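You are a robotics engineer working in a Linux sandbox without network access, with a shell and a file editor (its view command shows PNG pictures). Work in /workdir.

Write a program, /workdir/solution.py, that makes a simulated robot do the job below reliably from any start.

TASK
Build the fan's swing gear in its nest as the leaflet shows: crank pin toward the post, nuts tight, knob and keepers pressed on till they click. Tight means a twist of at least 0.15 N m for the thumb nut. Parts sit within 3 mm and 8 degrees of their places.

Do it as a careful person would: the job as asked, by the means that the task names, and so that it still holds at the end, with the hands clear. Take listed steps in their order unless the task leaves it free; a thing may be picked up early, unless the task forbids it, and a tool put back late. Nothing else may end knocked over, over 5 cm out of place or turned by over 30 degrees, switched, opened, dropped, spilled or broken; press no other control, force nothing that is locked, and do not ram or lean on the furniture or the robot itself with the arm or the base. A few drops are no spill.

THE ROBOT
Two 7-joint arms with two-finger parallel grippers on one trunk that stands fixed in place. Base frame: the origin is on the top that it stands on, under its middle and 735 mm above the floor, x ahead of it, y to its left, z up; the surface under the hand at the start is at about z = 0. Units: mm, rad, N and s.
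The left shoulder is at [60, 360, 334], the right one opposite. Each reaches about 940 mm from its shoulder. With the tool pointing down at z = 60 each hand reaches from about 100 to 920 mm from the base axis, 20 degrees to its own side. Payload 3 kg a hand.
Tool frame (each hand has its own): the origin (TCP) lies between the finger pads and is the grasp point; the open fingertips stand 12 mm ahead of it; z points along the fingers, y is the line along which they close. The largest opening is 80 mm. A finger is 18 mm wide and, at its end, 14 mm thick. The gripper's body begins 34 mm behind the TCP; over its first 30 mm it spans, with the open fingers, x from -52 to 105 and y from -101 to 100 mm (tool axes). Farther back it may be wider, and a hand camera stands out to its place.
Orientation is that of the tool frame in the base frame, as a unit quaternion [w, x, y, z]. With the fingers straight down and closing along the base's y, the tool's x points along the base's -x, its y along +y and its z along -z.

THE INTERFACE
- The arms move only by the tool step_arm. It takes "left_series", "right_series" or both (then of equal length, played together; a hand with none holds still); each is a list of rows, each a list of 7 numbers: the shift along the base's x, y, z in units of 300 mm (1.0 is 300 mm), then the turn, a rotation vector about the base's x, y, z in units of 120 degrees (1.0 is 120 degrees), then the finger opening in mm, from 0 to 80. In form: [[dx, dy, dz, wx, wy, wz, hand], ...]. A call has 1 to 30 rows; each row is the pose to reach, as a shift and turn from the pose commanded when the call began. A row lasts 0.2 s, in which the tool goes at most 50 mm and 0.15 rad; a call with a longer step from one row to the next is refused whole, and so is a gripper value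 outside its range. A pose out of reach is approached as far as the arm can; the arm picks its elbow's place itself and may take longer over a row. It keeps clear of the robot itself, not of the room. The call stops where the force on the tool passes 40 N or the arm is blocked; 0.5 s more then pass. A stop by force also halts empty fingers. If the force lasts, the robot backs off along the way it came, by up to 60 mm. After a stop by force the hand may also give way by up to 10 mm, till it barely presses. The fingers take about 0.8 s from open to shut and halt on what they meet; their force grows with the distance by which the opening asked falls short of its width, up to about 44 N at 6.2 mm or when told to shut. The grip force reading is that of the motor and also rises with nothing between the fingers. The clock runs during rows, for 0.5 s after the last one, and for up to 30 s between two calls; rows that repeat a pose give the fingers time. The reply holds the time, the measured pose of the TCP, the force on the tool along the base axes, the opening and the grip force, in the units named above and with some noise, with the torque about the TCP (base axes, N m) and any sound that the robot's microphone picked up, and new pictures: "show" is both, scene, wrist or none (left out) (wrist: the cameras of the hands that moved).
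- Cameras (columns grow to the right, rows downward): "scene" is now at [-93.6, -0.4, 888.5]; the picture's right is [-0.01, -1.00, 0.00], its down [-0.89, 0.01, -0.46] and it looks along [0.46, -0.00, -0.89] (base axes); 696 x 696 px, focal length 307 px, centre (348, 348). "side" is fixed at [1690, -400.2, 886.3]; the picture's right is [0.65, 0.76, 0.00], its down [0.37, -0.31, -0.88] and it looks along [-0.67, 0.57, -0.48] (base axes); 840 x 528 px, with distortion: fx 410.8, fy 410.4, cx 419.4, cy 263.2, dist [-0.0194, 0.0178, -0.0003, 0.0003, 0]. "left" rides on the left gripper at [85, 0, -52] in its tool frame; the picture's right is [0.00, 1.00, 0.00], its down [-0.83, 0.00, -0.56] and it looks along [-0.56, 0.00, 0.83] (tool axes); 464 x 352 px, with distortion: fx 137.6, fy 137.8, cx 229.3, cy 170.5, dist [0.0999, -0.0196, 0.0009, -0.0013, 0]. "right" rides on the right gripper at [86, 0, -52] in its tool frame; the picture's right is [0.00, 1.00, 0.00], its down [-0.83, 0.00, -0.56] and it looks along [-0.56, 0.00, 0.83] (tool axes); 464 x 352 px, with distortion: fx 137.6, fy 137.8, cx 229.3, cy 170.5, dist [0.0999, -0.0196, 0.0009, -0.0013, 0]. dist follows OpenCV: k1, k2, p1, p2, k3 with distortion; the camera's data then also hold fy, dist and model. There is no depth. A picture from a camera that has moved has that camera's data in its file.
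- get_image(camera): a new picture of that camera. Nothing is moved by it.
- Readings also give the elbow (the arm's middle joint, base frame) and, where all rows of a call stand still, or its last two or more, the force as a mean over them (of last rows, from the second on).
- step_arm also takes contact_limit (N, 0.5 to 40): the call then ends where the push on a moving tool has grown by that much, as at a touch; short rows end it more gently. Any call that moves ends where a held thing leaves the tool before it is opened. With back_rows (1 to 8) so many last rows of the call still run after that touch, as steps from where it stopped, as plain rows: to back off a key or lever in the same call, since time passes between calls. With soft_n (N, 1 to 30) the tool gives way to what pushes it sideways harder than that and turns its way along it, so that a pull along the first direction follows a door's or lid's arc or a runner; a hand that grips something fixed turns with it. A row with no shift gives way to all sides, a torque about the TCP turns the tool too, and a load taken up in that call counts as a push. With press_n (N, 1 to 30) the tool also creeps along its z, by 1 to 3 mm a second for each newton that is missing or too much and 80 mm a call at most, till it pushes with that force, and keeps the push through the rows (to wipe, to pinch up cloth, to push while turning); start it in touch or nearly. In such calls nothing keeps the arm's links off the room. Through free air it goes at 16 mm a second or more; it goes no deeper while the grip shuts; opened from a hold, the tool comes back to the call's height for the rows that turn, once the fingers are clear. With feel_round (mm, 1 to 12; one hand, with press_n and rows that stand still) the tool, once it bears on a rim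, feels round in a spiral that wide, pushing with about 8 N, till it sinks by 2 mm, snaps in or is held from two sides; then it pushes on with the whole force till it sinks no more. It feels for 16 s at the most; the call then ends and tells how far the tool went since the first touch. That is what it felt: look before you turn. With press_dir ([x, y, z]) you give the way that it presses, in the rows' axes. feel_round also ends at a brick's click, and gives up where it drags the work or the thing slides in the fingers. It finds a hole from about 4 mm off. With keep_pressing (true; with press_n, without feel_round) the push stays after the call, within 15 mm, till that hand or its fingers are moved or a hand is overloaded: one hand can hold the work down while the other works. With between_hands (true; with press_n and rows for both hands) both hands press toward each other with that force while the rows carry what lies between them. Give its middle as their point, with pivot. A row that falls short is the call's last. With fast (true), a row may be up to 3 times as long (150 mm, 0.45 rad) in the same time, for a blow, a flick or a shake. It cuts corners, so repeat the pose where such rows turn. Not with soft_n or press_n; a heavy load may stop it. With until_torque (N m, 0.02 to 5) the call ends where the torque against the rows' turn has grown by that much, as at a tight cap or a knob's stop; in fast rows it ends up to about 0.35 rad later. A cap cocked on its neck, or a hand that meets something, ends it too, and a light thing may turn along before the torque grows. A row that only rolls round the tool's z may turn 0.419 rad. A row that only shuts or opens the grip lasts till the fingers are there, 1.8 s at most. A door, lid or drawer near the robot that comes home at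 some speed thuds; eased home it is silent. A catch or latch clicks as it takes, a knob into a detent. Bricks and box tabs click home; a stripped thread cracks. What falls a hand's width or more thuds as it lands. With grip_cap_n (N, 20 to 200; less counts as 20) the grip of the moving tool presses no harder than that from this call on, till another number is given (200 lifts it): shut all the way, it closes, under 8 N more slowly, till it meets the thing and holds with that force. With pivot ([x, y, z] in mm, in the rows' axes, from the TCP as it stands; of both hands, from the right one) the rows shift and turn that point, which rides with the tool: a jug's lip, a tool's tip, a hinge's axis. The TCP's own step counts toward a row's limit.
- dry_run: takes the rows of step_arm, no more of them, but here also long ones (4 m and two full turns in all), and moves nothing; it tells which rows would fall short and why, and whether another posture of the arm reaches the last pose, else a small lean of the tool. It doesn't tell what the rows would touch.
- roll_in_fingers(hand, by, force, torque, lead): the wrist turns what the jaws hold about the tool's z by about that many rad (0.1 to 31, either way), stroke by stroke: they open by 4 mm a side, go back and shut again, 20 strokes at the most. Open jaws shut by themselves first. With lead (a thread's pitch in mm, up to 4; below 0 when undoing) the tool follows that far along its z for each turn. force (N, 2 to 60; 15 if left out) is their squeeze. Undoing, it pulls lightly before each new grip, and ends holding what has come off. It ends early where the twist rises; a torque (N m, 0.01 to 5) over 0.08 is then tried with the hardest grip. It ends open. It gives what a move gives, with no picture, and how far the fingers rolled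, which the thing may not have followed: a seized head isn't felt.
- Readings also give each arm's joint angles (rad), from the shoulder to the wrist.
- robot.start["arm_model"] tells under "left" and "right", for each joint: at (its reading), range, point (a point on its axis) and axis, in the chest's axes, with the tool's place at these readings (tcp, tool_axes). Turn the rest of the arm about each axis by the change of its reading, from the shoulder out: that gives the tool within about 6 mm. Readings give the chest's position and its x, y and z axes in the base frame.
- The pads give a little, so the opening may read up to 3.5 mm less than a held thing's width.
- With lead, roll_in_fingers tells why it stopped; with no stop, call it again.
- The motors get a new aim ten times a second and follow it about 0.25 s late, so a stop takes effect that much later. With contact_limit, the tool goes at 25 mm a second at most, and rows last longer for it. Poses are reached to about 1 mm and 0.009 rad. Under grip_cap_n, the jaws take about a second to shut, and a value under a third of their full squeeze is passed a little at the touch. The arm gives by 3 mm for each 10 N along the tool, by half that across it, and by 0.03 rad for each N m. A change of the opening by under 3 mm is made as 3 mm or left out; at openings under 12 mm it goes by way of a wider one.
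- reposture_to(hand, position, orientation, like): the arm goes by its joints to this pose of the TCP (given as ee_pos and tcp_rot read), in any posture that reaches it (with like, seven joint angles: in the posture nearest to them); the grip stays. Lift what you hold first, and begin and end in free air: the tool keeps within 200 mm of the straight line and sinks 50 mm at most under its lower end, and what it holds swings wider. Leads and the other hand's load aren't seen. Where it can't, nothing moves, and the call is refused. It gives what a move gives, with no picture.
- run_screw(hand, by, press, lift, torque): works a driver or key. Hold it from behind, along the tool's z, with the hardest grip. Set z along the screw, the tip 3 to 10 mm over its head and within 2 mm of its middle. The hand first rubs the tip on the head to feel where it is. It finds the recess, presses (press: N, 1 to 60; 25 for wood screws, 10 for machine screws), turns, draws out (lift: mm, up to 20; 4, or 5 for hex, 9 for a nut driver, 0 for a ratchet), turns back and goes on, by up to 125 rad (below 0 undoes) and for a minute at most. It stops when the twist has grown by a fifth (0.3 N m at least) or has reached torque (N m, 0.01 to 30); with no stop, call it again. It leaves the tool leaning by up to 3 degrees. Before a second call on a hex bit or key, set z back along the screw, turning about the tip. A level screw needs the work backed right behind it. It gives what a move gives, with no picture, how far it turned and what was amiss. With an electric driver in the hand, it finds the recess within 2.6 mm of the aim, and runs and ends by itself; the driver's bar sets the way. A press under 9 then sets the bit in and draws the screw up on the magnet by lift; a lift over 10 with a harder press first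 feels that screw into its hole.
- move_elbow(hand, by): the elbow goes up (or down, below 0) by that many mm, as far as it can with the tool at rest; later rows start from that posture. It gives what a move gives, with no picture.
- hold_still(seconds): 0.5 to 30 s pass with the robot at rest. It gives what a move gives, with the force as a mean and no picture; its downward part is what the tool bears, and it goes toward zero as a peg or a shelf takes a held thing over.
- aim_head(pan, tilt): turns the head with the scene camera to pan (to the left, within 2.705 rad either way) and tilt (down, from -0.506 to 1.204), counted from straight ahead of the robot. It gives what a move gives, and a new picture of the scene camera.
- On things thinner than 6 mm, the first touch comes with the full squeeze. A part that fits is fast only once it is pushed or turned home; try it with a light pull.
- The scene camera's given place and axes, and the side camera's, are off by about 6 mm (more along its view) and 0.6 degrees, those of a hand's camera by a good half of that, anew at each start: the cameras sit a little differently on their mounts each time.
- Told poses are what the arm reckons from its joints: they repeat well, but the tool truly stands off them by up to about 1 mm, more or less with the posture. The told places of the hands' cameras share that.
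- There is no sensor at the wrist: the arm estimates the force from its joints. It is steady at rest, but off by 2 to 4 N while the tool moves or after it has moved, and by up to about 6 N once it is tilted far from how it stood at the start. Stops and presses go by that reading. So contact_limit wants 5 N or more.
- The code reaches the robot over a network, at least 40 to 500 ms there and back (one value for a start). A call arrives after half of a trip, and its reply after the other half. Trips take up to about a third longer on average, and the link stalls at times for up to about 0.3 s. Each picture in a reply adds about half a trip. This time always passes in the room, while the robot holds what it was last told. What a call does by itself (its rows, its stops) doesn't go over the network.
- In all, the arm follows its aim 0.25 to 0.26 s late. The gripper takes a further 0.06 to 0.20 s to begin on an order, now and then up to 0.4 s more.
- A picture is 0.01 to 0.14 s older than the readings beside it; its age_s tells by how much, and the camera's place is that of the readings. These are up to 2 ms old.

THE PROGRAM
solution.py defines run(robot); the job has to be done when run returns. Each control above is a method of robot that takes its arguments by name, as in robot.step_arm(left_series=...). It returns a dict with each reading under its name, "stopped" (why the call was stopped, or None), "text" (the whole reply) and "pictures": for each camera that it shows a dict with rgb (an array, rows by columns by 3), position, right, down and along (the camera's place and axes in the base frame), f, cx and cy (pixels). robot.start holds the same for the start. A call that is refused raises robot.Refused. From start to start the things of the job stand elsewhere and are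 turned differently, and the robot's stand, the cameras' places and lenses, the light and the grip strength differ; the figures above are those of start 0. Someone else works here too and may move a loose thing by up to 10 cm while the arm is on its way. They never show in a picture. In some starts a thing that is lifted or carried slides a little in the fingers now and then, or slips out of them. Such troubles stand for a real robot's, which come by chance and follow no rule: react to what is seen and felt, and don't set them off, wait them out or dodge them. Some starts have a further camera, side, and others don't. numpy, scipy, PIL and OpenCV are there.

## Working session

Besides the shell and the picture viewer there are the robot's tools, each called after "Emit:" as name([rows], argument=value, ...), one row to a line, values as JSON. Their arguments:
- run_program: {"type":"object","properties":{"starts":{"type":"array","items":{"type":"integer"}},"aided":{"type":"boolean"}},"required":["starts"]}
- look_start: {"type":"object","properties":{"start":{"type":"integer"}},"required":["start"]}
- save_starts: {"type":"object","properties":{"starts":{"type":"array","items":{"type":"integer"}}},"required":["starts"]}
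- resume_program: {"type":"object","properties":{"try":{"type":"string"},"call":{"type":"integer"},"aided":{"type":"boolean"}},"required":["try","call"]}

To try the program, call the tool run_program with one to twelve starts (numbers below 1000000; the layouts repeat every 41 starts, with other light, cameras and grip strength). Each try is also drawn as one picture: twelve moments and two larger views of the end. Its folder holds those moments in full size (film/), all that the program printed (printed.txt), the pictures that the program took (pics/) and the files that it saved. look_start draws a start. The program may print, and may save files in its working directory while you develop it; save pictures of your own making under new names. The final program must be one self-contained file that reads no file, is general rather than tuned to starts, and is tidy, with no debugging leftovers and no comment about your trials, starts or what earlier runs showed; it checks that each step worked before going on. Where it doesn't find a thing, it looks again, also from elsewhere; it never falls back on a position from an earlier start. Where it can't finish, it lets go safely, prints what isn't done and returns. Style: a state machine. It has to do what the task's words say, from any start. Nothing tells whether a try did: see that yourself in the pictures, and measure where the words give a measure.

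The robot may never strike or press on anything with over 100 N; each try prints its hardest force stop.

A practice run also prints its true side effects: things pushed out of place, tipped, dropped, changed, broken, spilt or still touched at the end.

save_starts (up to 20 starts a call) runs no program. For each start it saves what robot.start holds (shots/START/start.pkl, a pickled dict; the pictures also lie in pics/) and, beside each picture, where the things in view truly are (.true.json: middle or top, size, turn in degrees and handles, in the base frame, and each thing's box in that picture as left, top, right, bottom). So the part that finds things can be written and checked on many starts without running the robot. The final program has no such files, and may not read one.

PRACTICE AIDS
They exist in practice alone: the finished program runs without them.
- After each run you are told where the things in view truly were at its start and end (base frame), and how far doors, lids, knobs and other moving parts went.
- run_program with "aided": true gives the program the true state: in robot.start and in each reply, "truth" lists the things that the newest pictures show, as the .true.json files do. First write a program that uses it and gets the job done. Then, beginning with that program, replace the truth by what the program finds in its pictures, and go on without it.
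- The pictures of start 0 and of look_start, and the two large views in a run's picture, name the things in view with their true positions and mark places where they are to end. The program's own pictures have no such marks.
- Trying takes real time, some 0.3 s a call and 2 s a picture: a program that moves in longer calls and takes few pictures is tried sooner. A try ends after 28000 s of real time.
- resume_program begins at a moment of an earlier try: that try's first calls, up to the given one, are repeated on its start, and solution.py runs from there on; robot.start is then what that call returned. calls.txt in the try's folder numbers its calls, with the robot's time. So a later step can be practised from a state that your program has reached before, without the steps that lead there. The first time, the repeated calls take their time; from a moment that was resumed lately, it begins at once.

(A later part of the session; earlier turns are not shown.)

```bash
cd /workdir && wc -l src/*.py dev/*.py && cat mk.sh && cat src/10_base.py src/20_kin.py src/30_shapes.py
```

```text
  118 src/10_base.py
  114 src/20_kin.py
  184 src/30_shapes.py
   94 src/35_parts.py
  243 src/40_arm.py
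  233 src/50_vision.py
  163 src/60_cell.py
  177 src/70_find.py
  120 src/80_plan.py
  170 src/90_job.py
   39 dev/base0.py
   18 dev/cell0.py
   13 dev/col0.py
   25 dev/geo.py
  105 dev/harness.py
   38 dev/kin0.py
   28 dev/load.py
   15 dev/run_log.py
   48 dev/shapefit.py
   32 dev/simple.py
   13 dev/tr.py
   12 dev/view.py
 2002 total
#!/bin/bash
# builds the practice solution: sources + harness + the run() given on stdin
cd /workdir; cat src/*.py dev/harness.py > solution.py; cat >> solution.py; python3 -c "import ast;ast.parse(open('solution.py').read())"
from collections import namedtuple
from functools import cached_property, lru_cache, partial
from itertools import product

import cv2
import numpy as np
from scipy import ndimage
from scipy.spatial.transform import Rotation

HANDS = ('left', 'right')
OTHER = {'left': 'right', 'right': 'left'}
UP = np.array([0.0, 0.0, 1.0])
DOWN = np.diag([-1.0, 1.0, -1.0])


class Trouble(Exception):
    """A step did not work; the state machine decides what to do about it."""


# ---------------------------------------------------------------- geometry

def vec(*values):
    return np.array(values, float)


def unit(v):
    return v / np.maximum(np.linalg.norm(v, axis=-1, keepdims=True), 1e-9)


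def rad(degrees):
    return np.radians(degrees)


def wrap(angle):
    return (angle + np.pi) % (2 * np.pi) - np.pi


def turn_about(angle, i, j):
    matrix = np.zeros(np.shape(angle) + (3, 3)) + np.eye(3)
    matrix[..., i, i] = matrix[..., j, j] = np.cos(angle)
    matrix[..., j, i] = np.sin(angle)
    matrix[..., i, j] = -np.sin(angle)
    return matrix


def rot_y(angle):
    return turn_about(angle, 2, 0)


def rot_z(angle):
    return turn_about(angle, 0, 1)


def rot_vec(v):
    return Rotation.from_rotvec(v).as_matrix()


def rot_log(matrix):
    return Rotation.from_matrix(matrix).as_rotvec()


class Pose:
    """A rigid placement: pose @ pose composes, pose(points) maps points."""

    def __init__(self, p=(0, 0, 0), R=np.eye(3)):
        self.p, self.R = np.array(p, float), np.array(R, float)

    def __matmul__(self, other):
        return Pose(self(other.p), self.R @ other.R)

    def __call__(self, points):
        return np.asarray(points, float) @ self.R.T + self.p

    def inv(self):
        return Pose(-self.p @ self.R, self.R.T)

    def shifted(self, by):
        return Pose(self.p + by, self.R)

    def raised(self, by):
        return self.shifted(UP * by)

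    def turned(self, R, about):
        return Pose(about + R @ (self.p - about), R @ self.R)

    @property
    def axis(self):
        return self.R[:, 2]

    @property
    def yaw(self):
        return float(np.arctan2(self.R[1, 0], self.R[0, 0]))


def tool_pose(p, yaw, lean=0.0):
    """Fingers down at p. At yaw 0 the camera looks ahead; a positive lean lifts the camera."""
    return Pose(p, rot_z(yaw) @ rot_y(lean) @ DOWN)


def tool_yaw(tool):
    return float(np.arctan2(-tool.R[0, 1], tool.R[1, 1]))


def angle_between(a, b):
    return float(np.arccos(np.clip(a @ b, -1, 1)))


def cheapest(options, extra_cost, slack=0.3, patience=120):
    """Branch and bound over (cost, option) pairs. extra_cost(option) gives (more cost, result) or None."""
    best_cost, best, left = np.inf, None, np.inf
    for cost, option in sorted(options, key=lambda pair: pair[0]):
        left -= 1
        if cost + slack >= best_cost or left < 0:
            break
        found = extra_cost(option)
        if found is not None and cost + found[0] < best_cost:
            best_cost, best, left = cost + found[0], found[1], patience
    return None if best is None else (best_cost, best)


# ---------------------------------------------------------------- the arms' kinematics
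# Joint angles are those of the readings. The left arm is the right one's mirror image.

MIRROR = {'right': vec(1, 1, 1), 'left': vec(1, -1, 1)}
SHOULDER = vec(60, -360, 334)
JOINT_LOW = vec(-2.862, -1.728, -2.862, 0.105, -2.862, -0.576, -3.648)
JOINT_HIGH = vec(2.862, 1.728, 2.862, 3.037, 2.862, 3.124, 2.077)
UPPER_ARM, FOREARM, ELBOW_OFFSET, WRIST_OFFSET, HAND_LENGTH = 316.0, 384.0, 82.5, 88.0, 207.0

# Capsules round the links: frame, one end, other end, radius, number of spheres that stand for it.
TRUNK_LINKS = [('base', (-70, 0, -274), (-10, 0, -274), 62, 2), ('base', (0, 0, -334), (0, 0, -50), 60, 7),
               ('shoulder', (0, -62, 0), (0, 62, 0), 58, 4), ('upper', (0, 0, 96), (0, 0, 246), 60, 4)]
ELBOW_LINKS = [('elbow', (0, -58, 0), (0, 58, 0), 55, 3), ('forearm', (0, 0, -310), (0, 0, -210), 57, 3)]
WRIST_LINKS = [('forearm', (0, 80, -200), (0, 80, -20), 32, 6), ('forearm', (0, -10, 0), (0, 70, 0), 48, 3),
               ('tool', (0, 0, -252), (0, 0, -140), 44, 4)]
HAND_LINKS = [('tool', (0, -73, -62), (0, 73, -62), 36, 6), ('tool', (78, 0, -69), (78, 0, -69), 33, 1),
              ('tool', (-12, 0, -85), (-12, 0, -59), 46, 2), ('tool', (0, -28, 8), (0, 28, 8), 12, 4)]
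LINKS = TRUNK_LINKS + ELBOW_LINKS + WRIST_LINKS + HAND_LINKS
RADII = np.concatenate([[link[3]] * link[4] for link in LINKS]).astype(float)
ELBOW_FROM, WRIST_FROM, HAND_FROM = np.cumsum(
    [sum(link[4] for link in group) for group in (TRUNK_LINKS, ELBOW_LINKS, WRIST_LINKS)])


def link_frames(q):
    """Origin and axes of each link of the right arm, for one or many postures."""
    q = np.asarray(q, float)
    shoulder = rot_z(q[..., 0]) @ rot_y(q[..., 1])
    upper = shoulder @ rot_z(q[..., 2])
    elbow = upper @ rot_y(q[..., 3])
    forearm = elbow @ rot_z(q[..., 4])
    wrist = forearm @ rot_y(q[..., 5])
    at_elbow = SHOULDER + upper @ vec(ELBOW_OFFSET, 0, UPPER_ARM)
    at_wrist = at_elbow + elbow @ vec(-ELBOW_OFFSET, 0, FOREARM)
    at_shoulder = SHOULDER + 0 * at_elbow
    return {'base': (at_shoulder, np.eye(3) + 0 * upper), 'shoulder': (at_shoulder, shoulder),
            'upper': (at_shoulder, upper), 'elbow': (at_elbow, elbow), 'forearm': (at_wrist, forearm),
            'tool': (at_wrist + wrist @ vec(-WRIST_OFFSET, 0, HAND_LENGTH), wrist @ rot_z(q[..., 6]))}


def forward(hand, q):
    """Position and axes of the tool."""
    p, R = link_frames(q)['tool']
    return p * MIRROR[hand], R * np.outer(MIRROR[hand], MIRROR[hand])


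def arm_spheres(hand, q):
    frames = link_frames(q)
    centres = [frames[frame][0][..., None, :] + np.linspace(a, b, n) @ np.swapaxes(frames[frame][1], -1, -2)
               for frame, a, b, _, n in LINKS]
    return np.concatenate(centres, -2) * MIRROR[hand]


def postures(hand, tool, step=0.04):
    """All postures that reach a tool pose, in closed form, sampled along the last joint."""
    p, R = tool.p * MIRROR[hand], tool.R * np.outer(MIRROR[hand], MIRROR[hand])
    q7 = np.arange(JOINT_LOW[6], JOINT_HIGH[6], step)
    wrist = R @ rot_z(-q7)
    line = p - HAND_LENGTH * R[:, 2] + WRIST_OFFSET * wrist[:, :, 0] - SHOULDER
    span, line = np.linalg.norm(line, axis=1), unit(line)
    upper, fore = np.hypot(ELBOW_OFFSET, UPPER_ARM), np.hypot(ELBOW_OFFSET, FOREARM)
    upper_bend, fore_bend = np.arctan2(ELBOW_OFFSET, UPPER_ARM), np.arctan2(ELBOW_OFFSET, FOREARM)
    across, along = (line * wrist[:, :, 0]).sum(1), line @ R[:, 2]
    found = []
    with np.errstate(invalid='ignore'):
        q4 = np.pi + upper_bend + fore_bend - np.arccos((upper ** 2 + fore ** 2 - span ** 2) / (2 * upper * fore))
        off_line = np.arccos((fore ** 2 + span ** 2 - upper ** 2) / (2 * fore * span)) + fore_bend
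        for wrist_side in (1, -1):
            q6 = -np.arctan2(across, along) - wrist_side * np.arccos(np.cos(off_line) / np.hypot(across, along))
            forearm = wrist @ rot_y(-q6)
            z = forearm[:, :, 2]
            x = -unit(line - z * (line * z).sum(1)[:, None])
            y = np.cross(z, x)
            q5 = np.arctan2((forearm[:, :, 0] * y).sum(1), (forearm[:, :, 0] * x).sum(1))
            arm = np.stack([x, y, z], -1) @ rot_y(-q4)
            for side in (1, -1):
                q1 = np.arctan2(side * arm[:, 1, 2], side * arm[:, 0, 2])
                q3 = np.arctan2(side * arm[:, 2, 1], -side * arm[:, 2, 0])
                found.append(np.stack([q1, side * np.arccos(arm[:, 2, 2]), q3, q4, q5, wrap(q6), q7], 1))
        found = np.vstack(found)
        return found[((found > JOINT_LOW) & (found < JOINT_HIGH)).all(1)]


def jacobian(hand, q):
    """Tool twist per joint, with 300 mm counted as one radian."""
    p, R = forward(hand, q + np.vstack([np.zeros(7), 1e-4 * np.eye(7)]))
    return np.hstack([(p[1:] - p[0]) / 300, rot_log(R[1:] @ R[0].T)]).T / 1e-4


def follow(hand, q, goal):
    """The postures along a straight tool move made with the least joint motion, or None."""
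    path = [np.array(q, float)]
    for _ in range(80):
        p, R = forward(hand, path[-1])
        twist = np.r_[(goal.p - p) / 300, rot_log(goal.R @ R.T)]
        size = np.linalg.norm(twist)
        if size < 2e-3:
        J = jacobian(hand, path[-1])
        step = J.T @ np.linalg.solve(J @ J.T + 1e-5 * np.eye(6), twist * min(1, 0.08 / size))
        if np.abs(step).max() > 0.6:
            break
        path.append(path[-1] + step)
    return None


def joint_margin(q):
    return np.minimum(q - JOINT_LOW, JOINT_HIGH - q).min(-1)


def sphere_gap(a, radii_a, b, radii_b):
    distance = np.linalg.norm(a[..., :, None, :] - b[..., None, :, :], axis=-1)
    return (distance - radii_a[:, None] - radii_b).min((-1, -2))


# ---------------------------------------------------------------- shapes

class Cylinder:
    """An upright cylinder with an optional bore."""

    def __init__(self, radius, z0, z1, at=(0, 0), bore=0.0):
        self.radius, self.z0, self.z1, self.at, self.bore = radius, z0, z1, vec(*at), bore
        self.holes = [(*at, bore)] if bore else []

    def distance(self, points):
        r = np.hypot(points[..., 0] - self.at[0], points[..., 1] - self.at[1])
        out = np.maximum(r - self.radius, self.bore - r) if self.bore else r - self.radius
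        along = np.maximum(self.z0 - points[..., 2], points[..., 2] - self.z1)
        return np.hypot(np.maximum(out, 0), np.maximum(along, 0)) + np.minimum(np.maximum(out, along), 0)

    def creases(self):
        return [circle(r, (*self.at, z)) for r in (self.radius, self.bore) if r for z in (self.z0, self.z1)]

    @cached_property
    def hull(self):
        return np.vstack([circle(self.radius, (*self.at, z))[0][::2] for z in (self.z0, self.z1)])

    def outline(self, eye):
        x, y = eye[:2] - self.at
        sides = np.arctan2(y, x) + vec(1, -1) * np.arccos(self.radius / max(self.radius, np.hypot(x, y)))
        feet = self.at + self.radius * np.stack([np.cos(sides), np.sin(sides)], 1)
        return [segment((*foot, self.z0), (*foot, self.z1)) for foot in feet]


class Box:
    """A box along the axes, with optional upright holes given as (x, y, radius)."""

    def __init__(self, x, y, z, holes=()):
        self.low, self.high = np.sort(np.array([x, y, z], float)).T
        self.z0, self.z1, self.holes = self.low[2], self.high[2], holes

    def distance(self, points):
        out = np.maximum(self.low - points, points - self.high)
        distance = np.linalg.norm(np.maximum(out, 0), axis=-1) + np.minimum(out.max(-1), 0)
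        for x, y, radius in self.holes:
            distance = np.maximum(distance, radius - np.hypot(points[..., 0] - x, points[..., 1] - y))
        return distance

    def creases(self):
        corners = [np.where(pick, self.high, self.low) for pick in np.ndindex(2, 2, 2)]
        sides = [segment(corners[i], corners[i + bit]) for bit in (1, 2, 4) for i in range(8) if not i & bit]
        return sides + [circle(radius, (x, y, self.high[2])) for x, y, radius in self.holes]

    @cached_property
    def hull(self):
        return self.grid(40)

    def outline(self, eye):
        return []

    def grid(self, spacing):
        """Points on its faces."""
        axes = [np.linspace(a, b, int((b - a) / spacing) + 2) for a, b in zip(self.low, self.high)]
        points = np.stack(np.meshgrid(*axes), -1).reshape(-1, 3)
        return points[self.distance(points) > -0.01]


def circle(radius, centre):
    a = np.linspace(0, 2 * np.pi, int(np.clip(6 * radius, 16, 64)), endpoint=False)
    return (centre + radius * np.stack([np.cos(a), np.sin(a), 0 * a], 1),
            np.stack([-np.sin(a), np.cos(a), 0 * a], 1))


def segment(a, b):
    a, b = vec(*a), vec(*b)
    count = int(min(np.linalg.norm(b - a) / 1.5, 32))
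    along = (np.arange(count)[:, None] + 0.5) / max(count, 1)
    return a + along * (b - a), 0 * along + unit(b - a)


def peepholes(solid, eye):
    """For each hole through a solid, the points round what an eye sees through it."""
    for x, y, radius in solid.holes:
        ends = np.array([circle(radius, (x, y, z))[0] for z in (solid.z0, solid.z1)])
        crossing = ends + (eye - ends) * (ends[::-1] - ends)[..., 2:] / ((eye - ends)[..., 2:] + 1e-6)
        through = np.linalg.norm(crossing[..., :2] - (x, y), axis=-1) < radius
        if through.sum() > 2:
            yield ends[through]


def joined(curves):
    return np.vstack([p for p, _ in curves]), np.vstack([t for _, t in curves])


class Shape:
    """A union of solids, with the edges that a camera can see of it."""

    def __init__(self, *solids):
        self.solids = solids

    def distance(self, points):
        return np.min([solid.distance(points) for solid in self.solids], 0)

    def all_creases(self):
        return joined([curve for solid in self.solids for curve in solid.creases()])

    def is_crease(self, points, tangents):
        """False where the solids join flush, or the point lies inside."""
        u = unit(np.cross(tangents, (0.3, 0.5, 0.8)))
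        a = np.linspace(0, 2 * np.pi, 16, endpoint=False)[:, None, None]
        share = (self.distance(points + 0.3 * (np.cos(a) * u + np.sin(a) * np.cross(tangents, u))) < 0).mean(0)
        return (np.abs(share - 0.5) > 0.15) & (share < 0.9) & (share > 0.1)

    @cached_property
    def creases(self):
        points, tangents = self.all_creases()
        keep = self.is_crease(points, tangents)
        return points[keep], tangents[keep]

    @cached_property
    def centre(self):
        return (self.creases[0].min(0) + self.creases[0].max(0)) / 2

    @cached_property
    def radius(self):
        return np.linalg.norm(self.creases[0] - self.centre, axis=1).max()

    def edges(self, eye):
        return joined([self.creases] + [curve for solid in self.solids for curve in solid.outline(eye)])


class Body:
    """A shape at a pose."""

    def __init__(self, shape, pose, colour='grey'):
        self.shape, self.pose, self.colour = shape, pose, colour

    @property
    def centre(self):
        return self.pose(self.shape.centre)

    @property
    def points(self):
        return self.pose(self.shape.creases[0])

    def distance(self, points):
        return self.shape.distance(self.pose.inv()(points))

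    def gap(self, points, limit):
        """The least distance to some points, up to a limit."""
        near = points[np.linalg.norm(points - self.centre, axis=1) < self.shape.radius + limit]
        return self.distance(near).min(initial=limit)

    def hides(self, points, eye):
        """Which points lie behind this body as seen from eye."""
        points, eye = self.pose.inv()(points), self.pose.inv()(eye)
        toward, length = unit(eye - points), np.linalg.norm(eye - points, axis=1)
        travelled, hidden = np.full(len(points), 1.2), np.zeros(len(points), bool)
        live = np.flatnonzero(np.linalg.norm(np.cross(self.shape.centre - points, toward), axis=1) < self.shape.radius)
        while len(live):
            gap = self.shape.distance(points[live] + travelled[live, None] * toward[live])
            hidden[live] = gap < -0.15
            travelled[live] += np.maximum(gap, 1.5)
            live = live[~hidden[live] & (travelled[live] < length[live] - 25)]
        return hidden


def hand_solids(opening):
    """The gripper in its tool frame: body, camera, the lump opposite it, and the fingers."""
    solids = [Box((-30, 30), (-101, 101), (-100, -34)), Box((70, 105), (-20, 20), (-75, -50)),
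              Box((-52, -30), (-20, 20), (-90, -44))]
    for side in (1, -1):
        for x, y, z in ((9, (0, 14), (-6, 12)), (10, (3, 22), (-20, -6)), (11, (6, 27), (-34, -20))):
            solids.append(Box((-x, x), side * (opening / 2 + vec(*y)), z))
    return solids


@lru_cache
def hand_corners(opening):
    return np.vstack([box.grid(1000) for box in hand_solids(opening)])


@lru_cache
def hand_points(opening):
    """Points on the gripper's surface, in its tool frame."""
    solids = hand_solids(opening)
    return np.vstack([box.grid(6) for box in solids[:3]] + [box.grid(4) for box in solids[3:]])
```

```bash
cd /workdir && cat src/35_parts.py src/40_arm.py
```

```text
# ---------------------------------------------------------------- the parts
# The board's frame has its origin in the middle of the board's top; the case's frame is the same while
# the case sits in its nest. The post is toward -y. Each round part has its axis along its own z.

BOARD_TOP, WALL_Y = 12.0, -660.0
SPINDLE_Y, AXLE_Y, CRANK_Y, POST_Y, SLOT_Y, STUD_X, CRANK_THROW = 32.0, 6.0, -24.0, -88.0, 51.4, 41.0, 7.0
SIDES = (1, -1)

CASE = Shape(
    Box((-29, 29), (-53, 63), (0, 12), holes=[(0, y, 2.7) for y in (SPINDLE_Y, AXLE_Y, CRANK_Y)]),
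    Box((-29, 29), (-53, -50), (12, 26)), Box((-29, 29), (60, 63), (12, 26)), Box((-11, 11), (-99, -53), (0, 8)),
    Cylinder(6, 8, 52, (0, POST_Y)), Cylinder(2.9, 52, 66, (0, POST_Y)),
    *[Box((26 * s, 29 * s), y, (12, top)) for s in SIDES
      for y, top in (((-53, 46.9), 26), ((46.9, 55.9), 17.2), ((55.9, 63), 26))],
    *[Cylinder(r, z0, z1, (STUD_X * s, 0)) for s in SIDES for r, z0, z1 in ((8, 0, 45), (2.7, 45, 61))])
FIXTURES = [
    Shape(Box((-20, 20), (63.5, 77), (0, 10)), Box((-15, 15), (-113, -99.5), (0, 10)),
          *[Box((29.5 * s, 43 * s), y, (0, 10)) for s in SIDES for y in ((-50, -18), (8, 40))]),
    Shape(*[Box((x - 1, x + 1), (158, 182), (0, 12)) for x in (-88, -31)]),
    *[Shape(Box((x - 13, x + 13), (y - 13, y + 13), (0, 9))) for x, y in ((-90, 250), (-90, 320), (30, 240))],
    Shape(*[Box((-32, -18), (y - 4, y + 4), (0, 8)) for y in (-178.5, -221.5)]),
    Shape(Cylinder(3.7, 0, 3.5, (-100, -170)))]
BOARD = Shape(Box((-160, 160), (-420, 420), (-BOARD_TOP, 0)))
BOARD_SIDES = Shape(Box((-160, 160), (-420, 420), (-30, -7)))
LABEL = Shape(Box((-159, -137), (-57, 57), (-1, 0)))
TABLE = Box((-410, 300), (WALL_Y + 8, 515), (-100, 200))
LEAFLET, LEAFLET_PLACE = Shape(Box((0, 200), (-228, 228), (0, 305))), Pose((171, 0, -BOARD_TOP), rot_y(rad(29)))


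class Kind:
    """A kind of part.

    grip is the point that goes between the pads and width what they close on. entry is how far above its
    seat the part first meets anything. sides are the headings from which it can be gripped (None: any),
    and fits the turns about its z that leave it looking the same (None: any).
    """

    def __init__(self, name, colour, solids, grip, width, entry, sides=None, fits=None, two_ended=False, home=None):
        self.name, self.colour, self.shape = name, colour, Shape(*solids)
        self.grip, self.width, self.entry = vec(*grip), width, entry
        self.sides, self.fits, self.two_ended, self.home = sides, fits, two_ended, home
        self.girth = np.sort(np.ptp(self.shape.creases[0], axis=0))[1]


ALONG_X, ALONG_Y = rot_y(np.pi / 2), rot_z(-np.pi / 2)
SHAFT = Kind('worm shaft', 'grey', [Cylinder(6.8, -47, -31.5), Cylinder(3.8, -31.5, 36), Cylinder(5.5, -24, 24)],
             (0, 0, -41), 14, 11, home=Pose((-60, 170, 14), ALONG_X))
AXLE = Kind('idler axle', 'brass', [Cylinder(2.7, 0, 38.6)],
            (0, 0, 30), 5.5, 9, two_ended=True, home=Pose((-90, 320, 0)))
SPINDLE = Kind('clutch spindle', 'grey',
               [Cylinder(2.7, 0, 9), Cylinder(7.7, 9, 15), Cylinder(3.9, 15, 54.5), Cylinder(2.7, 54.5, 63)],
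               (0, 0, 42), 8, 9, home=Pose((-90, 250, 0)))
IDLER = Kind('idler gear', 'red', [Cylinder(18, 0, 6.2, bore=2.9), Cylinder(8.1, 6.2, 22.3, bore=2.9)],
             (0, 0, 18), 16, 30)
CRANK = Kind('crank gear', 'grey',
             [Cylinder(2.7, 0, 16), Cylinder(22.2, 16, 22), Cylinder(5.8, 22, 39.5), Cylinder(10.9, 39.5, 49.5),
              Cylinder(2.7, 49.5, 63.3, (CRANK_THROW, 0))],
             (0, 0, 43.5), 22, 15, fits=[0])
WORM_GEAR = Kind('worm gear', 'green', [Cylinder(14.1, 0, 6.1, bore=3.9), Cylinder(7.6, 6.1, 15.6, bore=3.9)],
                 (0, 0, 14), 15, 48)
SPRING = Kind('clutch spring', 'grey', [Cylinder(6.1, 0, 9.7, bore=4.7)], (0, 0, 8), 12.5, 32, two_ended=True)
LID = Kind('lid', 'grey',
           [Box((-63, 53), (-29, 29), (19, 22), holes=[(-SPINDLE_Y, 0, 4.6), (-CRANK_Y, 0, 11.7)]),
            Box((-63, -60), (-29, 29), (0, 19)), Box((50, 53), (-29, 29), (0, 19)),
            *[Box((-63, 53), (26 * s, 29 * s), (0, 19)) for s in SIDES],
            *[Box((-7, 7), (29 * s, 36 * s), (19, 22)) for s in SIDES],
            *[Cylinder(9, 19, 22, (0, STUD_X * s), bore=4.1) for s in SIDES]],
           (-23, 0, 13), 58, 21, sides=[0, 180], fits=[0])
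NUT = Kind('thumb nut', 'brass', [Cylinder(6, 0, 4, bore=3.4), Cylinder(12.6, 4, 13, bore=3.4)], (0, 0, 9), 24.5, 13)
LINK = Kind('link', 'grey',
            [Box((-23.5, 23.5), (-6, 6), (0, 5)), *[Cylinder(7.5, 0, 5, (28.5 * s, 0), bore=3.8) for s in SIDES]],
            (0, 0, 4.5), 12, 14, sides=[0, 180], fits=[0, 180], two_ended=True, home=Pose((-25, -200, 8), ALONG_Y))
KNOB = Kind('pull knob', 'grey', [Cylinder(10, 0, 6, bore=3), Cylinder(10, 6, 17), Cylinder(9, 17, 18)], (0, 0, 13), 20, 9)
KEEPER = Kind('keeper', 'blue', [Cylinder(6.5, 0, 6, bore=3), Cylinder(6.5, 6, 11), Cylinder(5.5, 11, 12)], (0, 0, 8), 13, 9)

# The leaflet's steps: each part and its seat in the case's frame.
STEPS = [(SHAFT, Pose((0, SLOT_Y, 21), ALONG_X)),
         (AXLE, Pose((0, AXLE_Y, 3))), (SPINDLE, Pose((0, SPINDLE_Y, 3))),
         (IDLER, Pose((0, AXLE_Y, 12))),
         (CRANK, Pose((0, CRANK_Y, 3), ALONG_Y)), (WORM_GEAR, Pose((0, SPINDLE_Y, 18))),
         (SPRING, Pose((0, SPINDLE_Y, 34))),
         (LID, Pose((0, 0, 26), ALONG_Y)),
         (NUT, Pose((STUD_X, 0, 48))), (NUT, Pose((-STUD_X, 0, 48))),
         (LINK, Pose((0, (CRANK_Y - CRANK_THROW + POST_Y) / 2, 52.3), ALONG_Y)),
         (KNOB, Pose((0, SPINDLE_Y, 57.5))),
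         (KEEPER, Pose((0, CRANK_Y - CRANK_THROW, 57.3))), (KEEPER, Pose((0, POST_Y, 57.3)))]


class Part(Body):
    def __init__(self, kind, pose):
        super().__init__(kind.shape, pose, kind.colour)
        self.kind = kind


# ---------------------------------------------------------------- moving the arms

REST = vec(0.1, -0.35, 0, 2.05, 0, 1.45, 0)
WITHDRAWN = vec(0.3, -0.55, 0, 1.4, 0, 1.9, 0)
MAST = np.vstack([np.linspace((0, 0, 0), (-110, 0, 900), 19), (10, 0, 40)])
MAST_RADII = np.r_[np.full(19, 48.0), 80.0]
FOOT_RADIUS, FOOT_HEIGHT = 100.0, 165.0
OWN_GAP, OTHER_GAP, ROOM_GAP = 24.0, 22.0, 24.0
SAFE_HEIGHT, LOW_HEIGHT = 100.0, 30.0


class Arm:
    """One arm: straight moves, changes of posture, and what room it has for them."""

    def __init__(self, cell, hand):
        self.cell, self.robot, self.hand = cell, cell.robot, hand
        self.aim = self.tool
        self.opening = 80.0
        self.load = np.zeros((0, 3))

    def reading(self, name):
        return self.cell.reply[f'{self.hand}_{name}']

    @property
    def tool(self):
        w, x, y, z = self.reading('tcp_rot')
        return Pose(self.reading('ee_pos'), Rotation.from_quat([x, y, z, w]).as_matrix())

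    @property
    def q(self):
        return vec(*self.reading('joint angles'))

    @property
    def width(self):
        return self.reading('grip_width')

    @property
    def force(self):
        return vec(*self.reading('ft_force'))

    @property
    def other(self):
        return self.cell.arms[OTHER[self.hand]]

    # -- room

    def room(self, q, other_q=None):
        """What is left, in mm, beyond the gaps to be kept from the robot, the wall and the leaflet."""
        q = np.atleast_2d(q)
        spheres = arm_spheres(self.hand, q)
        far, far_radii = spheres[:, WRIST_FROM:], RADII[WRIST_FROM:]
        moving, radii = spheres[:, ELBOW_FROM - 8:], RADII[ELBOW_FROM - 8:]
        other = arm_spheres(OTHER[self.hand], self.other.q if other_q is None else other_q)
        from_foot = np.hypot(far[..., 0] - SHOULDER[0], np.abs(far[..., 1]) + SHOULDER[1]) - FOOT_RADIUS
        foot = np.hypot(np.maximum(from_foot, 0), np.maximum(far[..., 2] - FOOT_HEIGHT, 0)) - far_radii
        gaps = [sphere_gap(spheres[:, :ELBOW_FROM], RADII[:ELBOW_FROM], far, far_radii) - OWN_GAP,
                sphere_gap(moving, radii, other, RADII) - OTHER_GAP,
                sphere_gap(moving, radii, MAST, MAST_RADII), foot.min(1),
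                (self.cell.surroundings(moving) - radii).min(1) - ROOM_GAP,
                (spheres[:, ELBOW_FROM:HAND_FROM, 2] - RADII[ELBOW_FROM:HAND_FROM]).min(1) - 60]
        return np.min(gaps, 0)

    def room_alone(self, q):
        return self.room(q, WITHDRAWN)

    def awkwardness(self, q, room):
        """Low for postures with the elbow up, far from joint ends, obstacles and a stretched arm."""
        q = np.atleast_2d(q)
        margins = np.minimum(q - JOINT_LOW, JOINT_HIGH - q)
        sideways = np.abs(link_frames(q)['upper'][1][:, 2, 1])
        return (3 * sideways + 0.25 * np.abs(q[:, 2]) + 0.25 * np.abs(q[:, 4]) + 1.5 * (np.abs(q[:, 4]) > 1.5) + 0.05 * np.abs(q[:, 6] + 0.8)
                + 3 * np.maximum(1 - margins / 0.25, 0).sum(1) + 2 * np.maximum(1 - room / 25, 0)
                + 3 * np.maximum(1.1 - q[:, 3], 0))

    def way_up(self, q, tool, rise):
        """The tool poses that lead up from a posture, and the posture at their end; None if there is no way.

        Close to its own foot the arm has to swerve outward once it is above the low parts.
        """
        outward = unit((tool.p - SHOULDER * MIRROR[self.hand]) * (1, 1, 0))
        swerves = [[tool.raised(LOW_HEIGHT), tool.raised(rise).shifted(outward * by)] for by in (35, 70)]
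        for way in [[tool.raised(rise)]] + (swerves if rise > LOW_HEIGHT else []):
            path = [q]
            for pose in way:
                path = None if path is None else follow(self.hand, path[-1], pose)
                if path is not None and (joint_margin(path).min() < 0.015 or self.room_alone(path).min() < -4):
                    path = None
            if path is not None:
                return way, path[-1]
        return None

    def posture_for(self, tool, rise=0.0):
        """The handiest way to come down to a pose from `rise` above it: (cost, posture up there), or None."""
        q = postures(self.hand, tool, 0.08)
        q = q[(joint_margin(q) > 0.04) & (q[:, 3] > 0.65) & (np.abs(q[:, 2]) < 1.7)]
        if not len(q):
            return None
        room = self.room_alone(q)
        cost = self.awkwardness(q, room) + np.where(room > 0, 0, np.inf) + 0.12 * np.linalg.norm(q - self.q, axis=1)
        found = self.way_up(q[cost.argmin()], tool, rise) if np.isfinite(cost.min()) else None
        return found and (max(cost.min() - 0.6, 0) + 0.5 * (len(found[0]) - 1), found[1])

    # -- straight moves

    def rows(self, goal, step, hold, opening):
        shift, turn = goal.p - self.aim.p, rot_log(goal.R @ self.aim.R.T)
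        count = int(np.clip(np.ceil(max(np.linalg.norm(shift) / step, np.linalg.norm(turn) / 0.12)), 1, 30 - hold))
        parts = np.minimum(np.arange(1, count + hold + 1) / count, 1)
        return [[*(shift * s / 300).tolist(), *(turn * s / np.radians(120)).tolist(), float(opening)] for s in parts]

    def play(self, rows, goal, **options):
        reply = self.cell.note(self.robot.step_arm(**{f'{self.hand}_series': rows}, **options))
        arrived = not reply['stopped'] and 'out of reach' not in reply['text']
        self.aim = goal if arrived and 'press_n' not in options else self.tool
        return arrived

    def move(self, goal, step=25.0, hold=0, opening=None, **options):
        """Moves straight to a pose. Returns whether the arm got there without a stop."""
        if opening is not None:
            self.opening = float(np.clip(opening, 0, 80))
        return self.play(self.rows(goal, step, hold, self.opening), goal, **options)

    def reaches(self, *goals):
        rows = [self.rows(goal, 1e3, 0, self.opening)[-1] for goal in goals]
        return 'fall short' not in self.robot.dry_run(**{f'{self.hand}_series': rows})['text']

    def go(self, goal, step=25.0, **options):
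        """A straight move through free air."""
        if not self.move(goal, step, **options):
            raise Trouble(f'the {self.hand} arm did not get through: {self.cell.reply["stopped"]}')

    def set_opening(self, opening, **options):
        self.move(self.aim, opening=opening, **options)

    # -- changes of posture

    def outline(self, q):
        """Points round the hand and what it holds, for one or many postures."""
        p, R = forward(self.hand, q)
        points = np.vstack([self.load, hand_corners(self.opening)])
        return p[..., None, :] + points @ np.swapaxes(R, -1, -2)

    def lowest(self, q):
        return self.outline(q)[..., 2].min(-1)

    def is_free(self, q):
        return q[3] > 0.7 and joint_margin(q) > 0.05 and self.lowest(q) >= SAFE_HEIGHT and self.room(q)[0] >= 0

    def swing_is_free(self, a, b):
        """Whether the joints can run evenly from a to b with the hand and its load above the parts."""
        path = np.linspace(a, b, int(np.abs(b - a).max() / 0.06) + 3)
        p = forward(self.hand, path)[0]
        if np.linalg.norm(np.cross(p - p[0], unit(p[-1] - p[0])), axis=1).max() > 180:
            return False
        low = self.lowest(path)
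        if p[:, 2].min() < p[[0, -1], 2].min() - 35 or low.min() < min(SAFE_HEIGHT, low[0], low[-1]) - 6:
            return False
        room = self.room(path)
        return room.min() >= min(0, room[0], room[-1]) - 3

    def route(self, goal):
        """A chain of free swings to a posture, with as small a detour as can be found."""
        if self.swing_is_free(self.q, goal):
            return [goal]
        random = np.random.default_rng(0)
        for size in np.linspace(0.1, 0.8, 150):
            q = self.q + (goal - self.q) * random.uniform(0.25, 0.75)
            q = q + size * ((REST - q) * random.random(7) + random.normal(0, 0.15, 7))
            if self.is_free(q) and self.swing_is_free(self.q, q) and self.swing_is_free(q, goal):
                return [q, goal]
        return self.long_route(goal, random)

    def long_route(self, goal, random):
        """A chain of free swings, found by growing a random tree from each end."""
        trees = [[[self.q]], [[goal]]]
        for attempt in range(3000):
            own, other = trees[attempt % 2], trees[1 - attempt % 2]
            chain = own[random.integers(len(own))]
            toward = REST if random.random() < 0.6 else other[random.integers(len(other))][-1]
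            q = chain[-1] + (toward - chain[-1]) * random.random() * (random.random(7) < 0.7)
            q = np.clip(q + random.normal(0, random.choice([0.05, 0.2, 0.5]), 7), JOINT_LOW + 0.1, JOINT_HIGH - 0.1)
            if self.is_free(q) and self.swing_is_free(chain[-1], q):
                own.append(chain + [q])
                match = min(other, key=lambda branch: np.linalg.norm(branch[-1] - q))
                if self.swing_is_free(q, match[-1]):
                    whole = own[-1] + match[::-1]
                    return self.shortened(whole[::-1] if attempt % 2 else whole)
        raise Trouble(f'no way for the {self.hand} arm')

    def shortened(self, chain):
        stops, at = [], 0
        while at < len(chain) - 1:
            at = next((i for i in range(len(chain) - 1, at + 1, -1) if self.swing_is_free(chain[at], chain[i])), at + 1)
            stops.append(chain[at])
        return stops

    def swing_straight(self, q):
        """One even run of the joints. Where room is scarce the robot takes it only in pieces or as a straight move."""
        p, R = forward(self.hand, q)
        x, y, z, w = Rotation.from_matrix(R).as_quat().tolist()
        try:
            reply = self.cell.note(self.robot.reposture_to(
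                hand=self.hand, position=p.tolist(), orientation=[w, x, y, z], like=q.tolist()))
        except self.robot.Refused:
            if np.abs(q - self.q).max() < 0.4 and np.linalg.norm(p - self.tool.p) < 130:
                return self.go(Pose(p, R))
            self.swing_straight((self.q + q) / 2)
            return self.swing_straight(q)
        self.aim = self.tool if reply['stopped'] else Pose(p, R)
        if reply['stopped']:
            raise Trouble(f'the {self.hand} arm was stopped: {reply["stopped"]}')

    def swing(self, goal, slack=0.03):
        """Goes by the joints to a posture."""
        if np.abs(goal - self.q).max() > slack:
            for q in self.route(goal):
                self.swing_straight(q)

    def rise(self):
        """Lifts the hand and what it holds above everything on the table."""
        missing = SAFE_HEIGHT - self.lowest(self.q)
        if missing > 3:
            found = self.way_up(self.q, self.aim, missing)
            for pose in found[0] if found else [self.aim.raised(missing)]:
                self.go(pose)

    def come_down(self, tool, above, **options):
        """Goes from the safe height to some way above a pose."""
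        if np.linalg.norm((tool.p - self.aim.p)[:2]) > 15 and above < LOW_HEIGHT:
            self.go(tool.raised(LOW_HEIGHT), **options)
        self.go(tool.raised(above), 15, hold=1, **options)

    def withdraw(self):
        self.rise()
        self.swing(WITHDRAWN, 0.15)

    def travel(self, goal):
        """Goes to a posture over the table, after the other arm has made way."""
        self.other.withdraw()
        self.rise()
        self.swing(goal)
```

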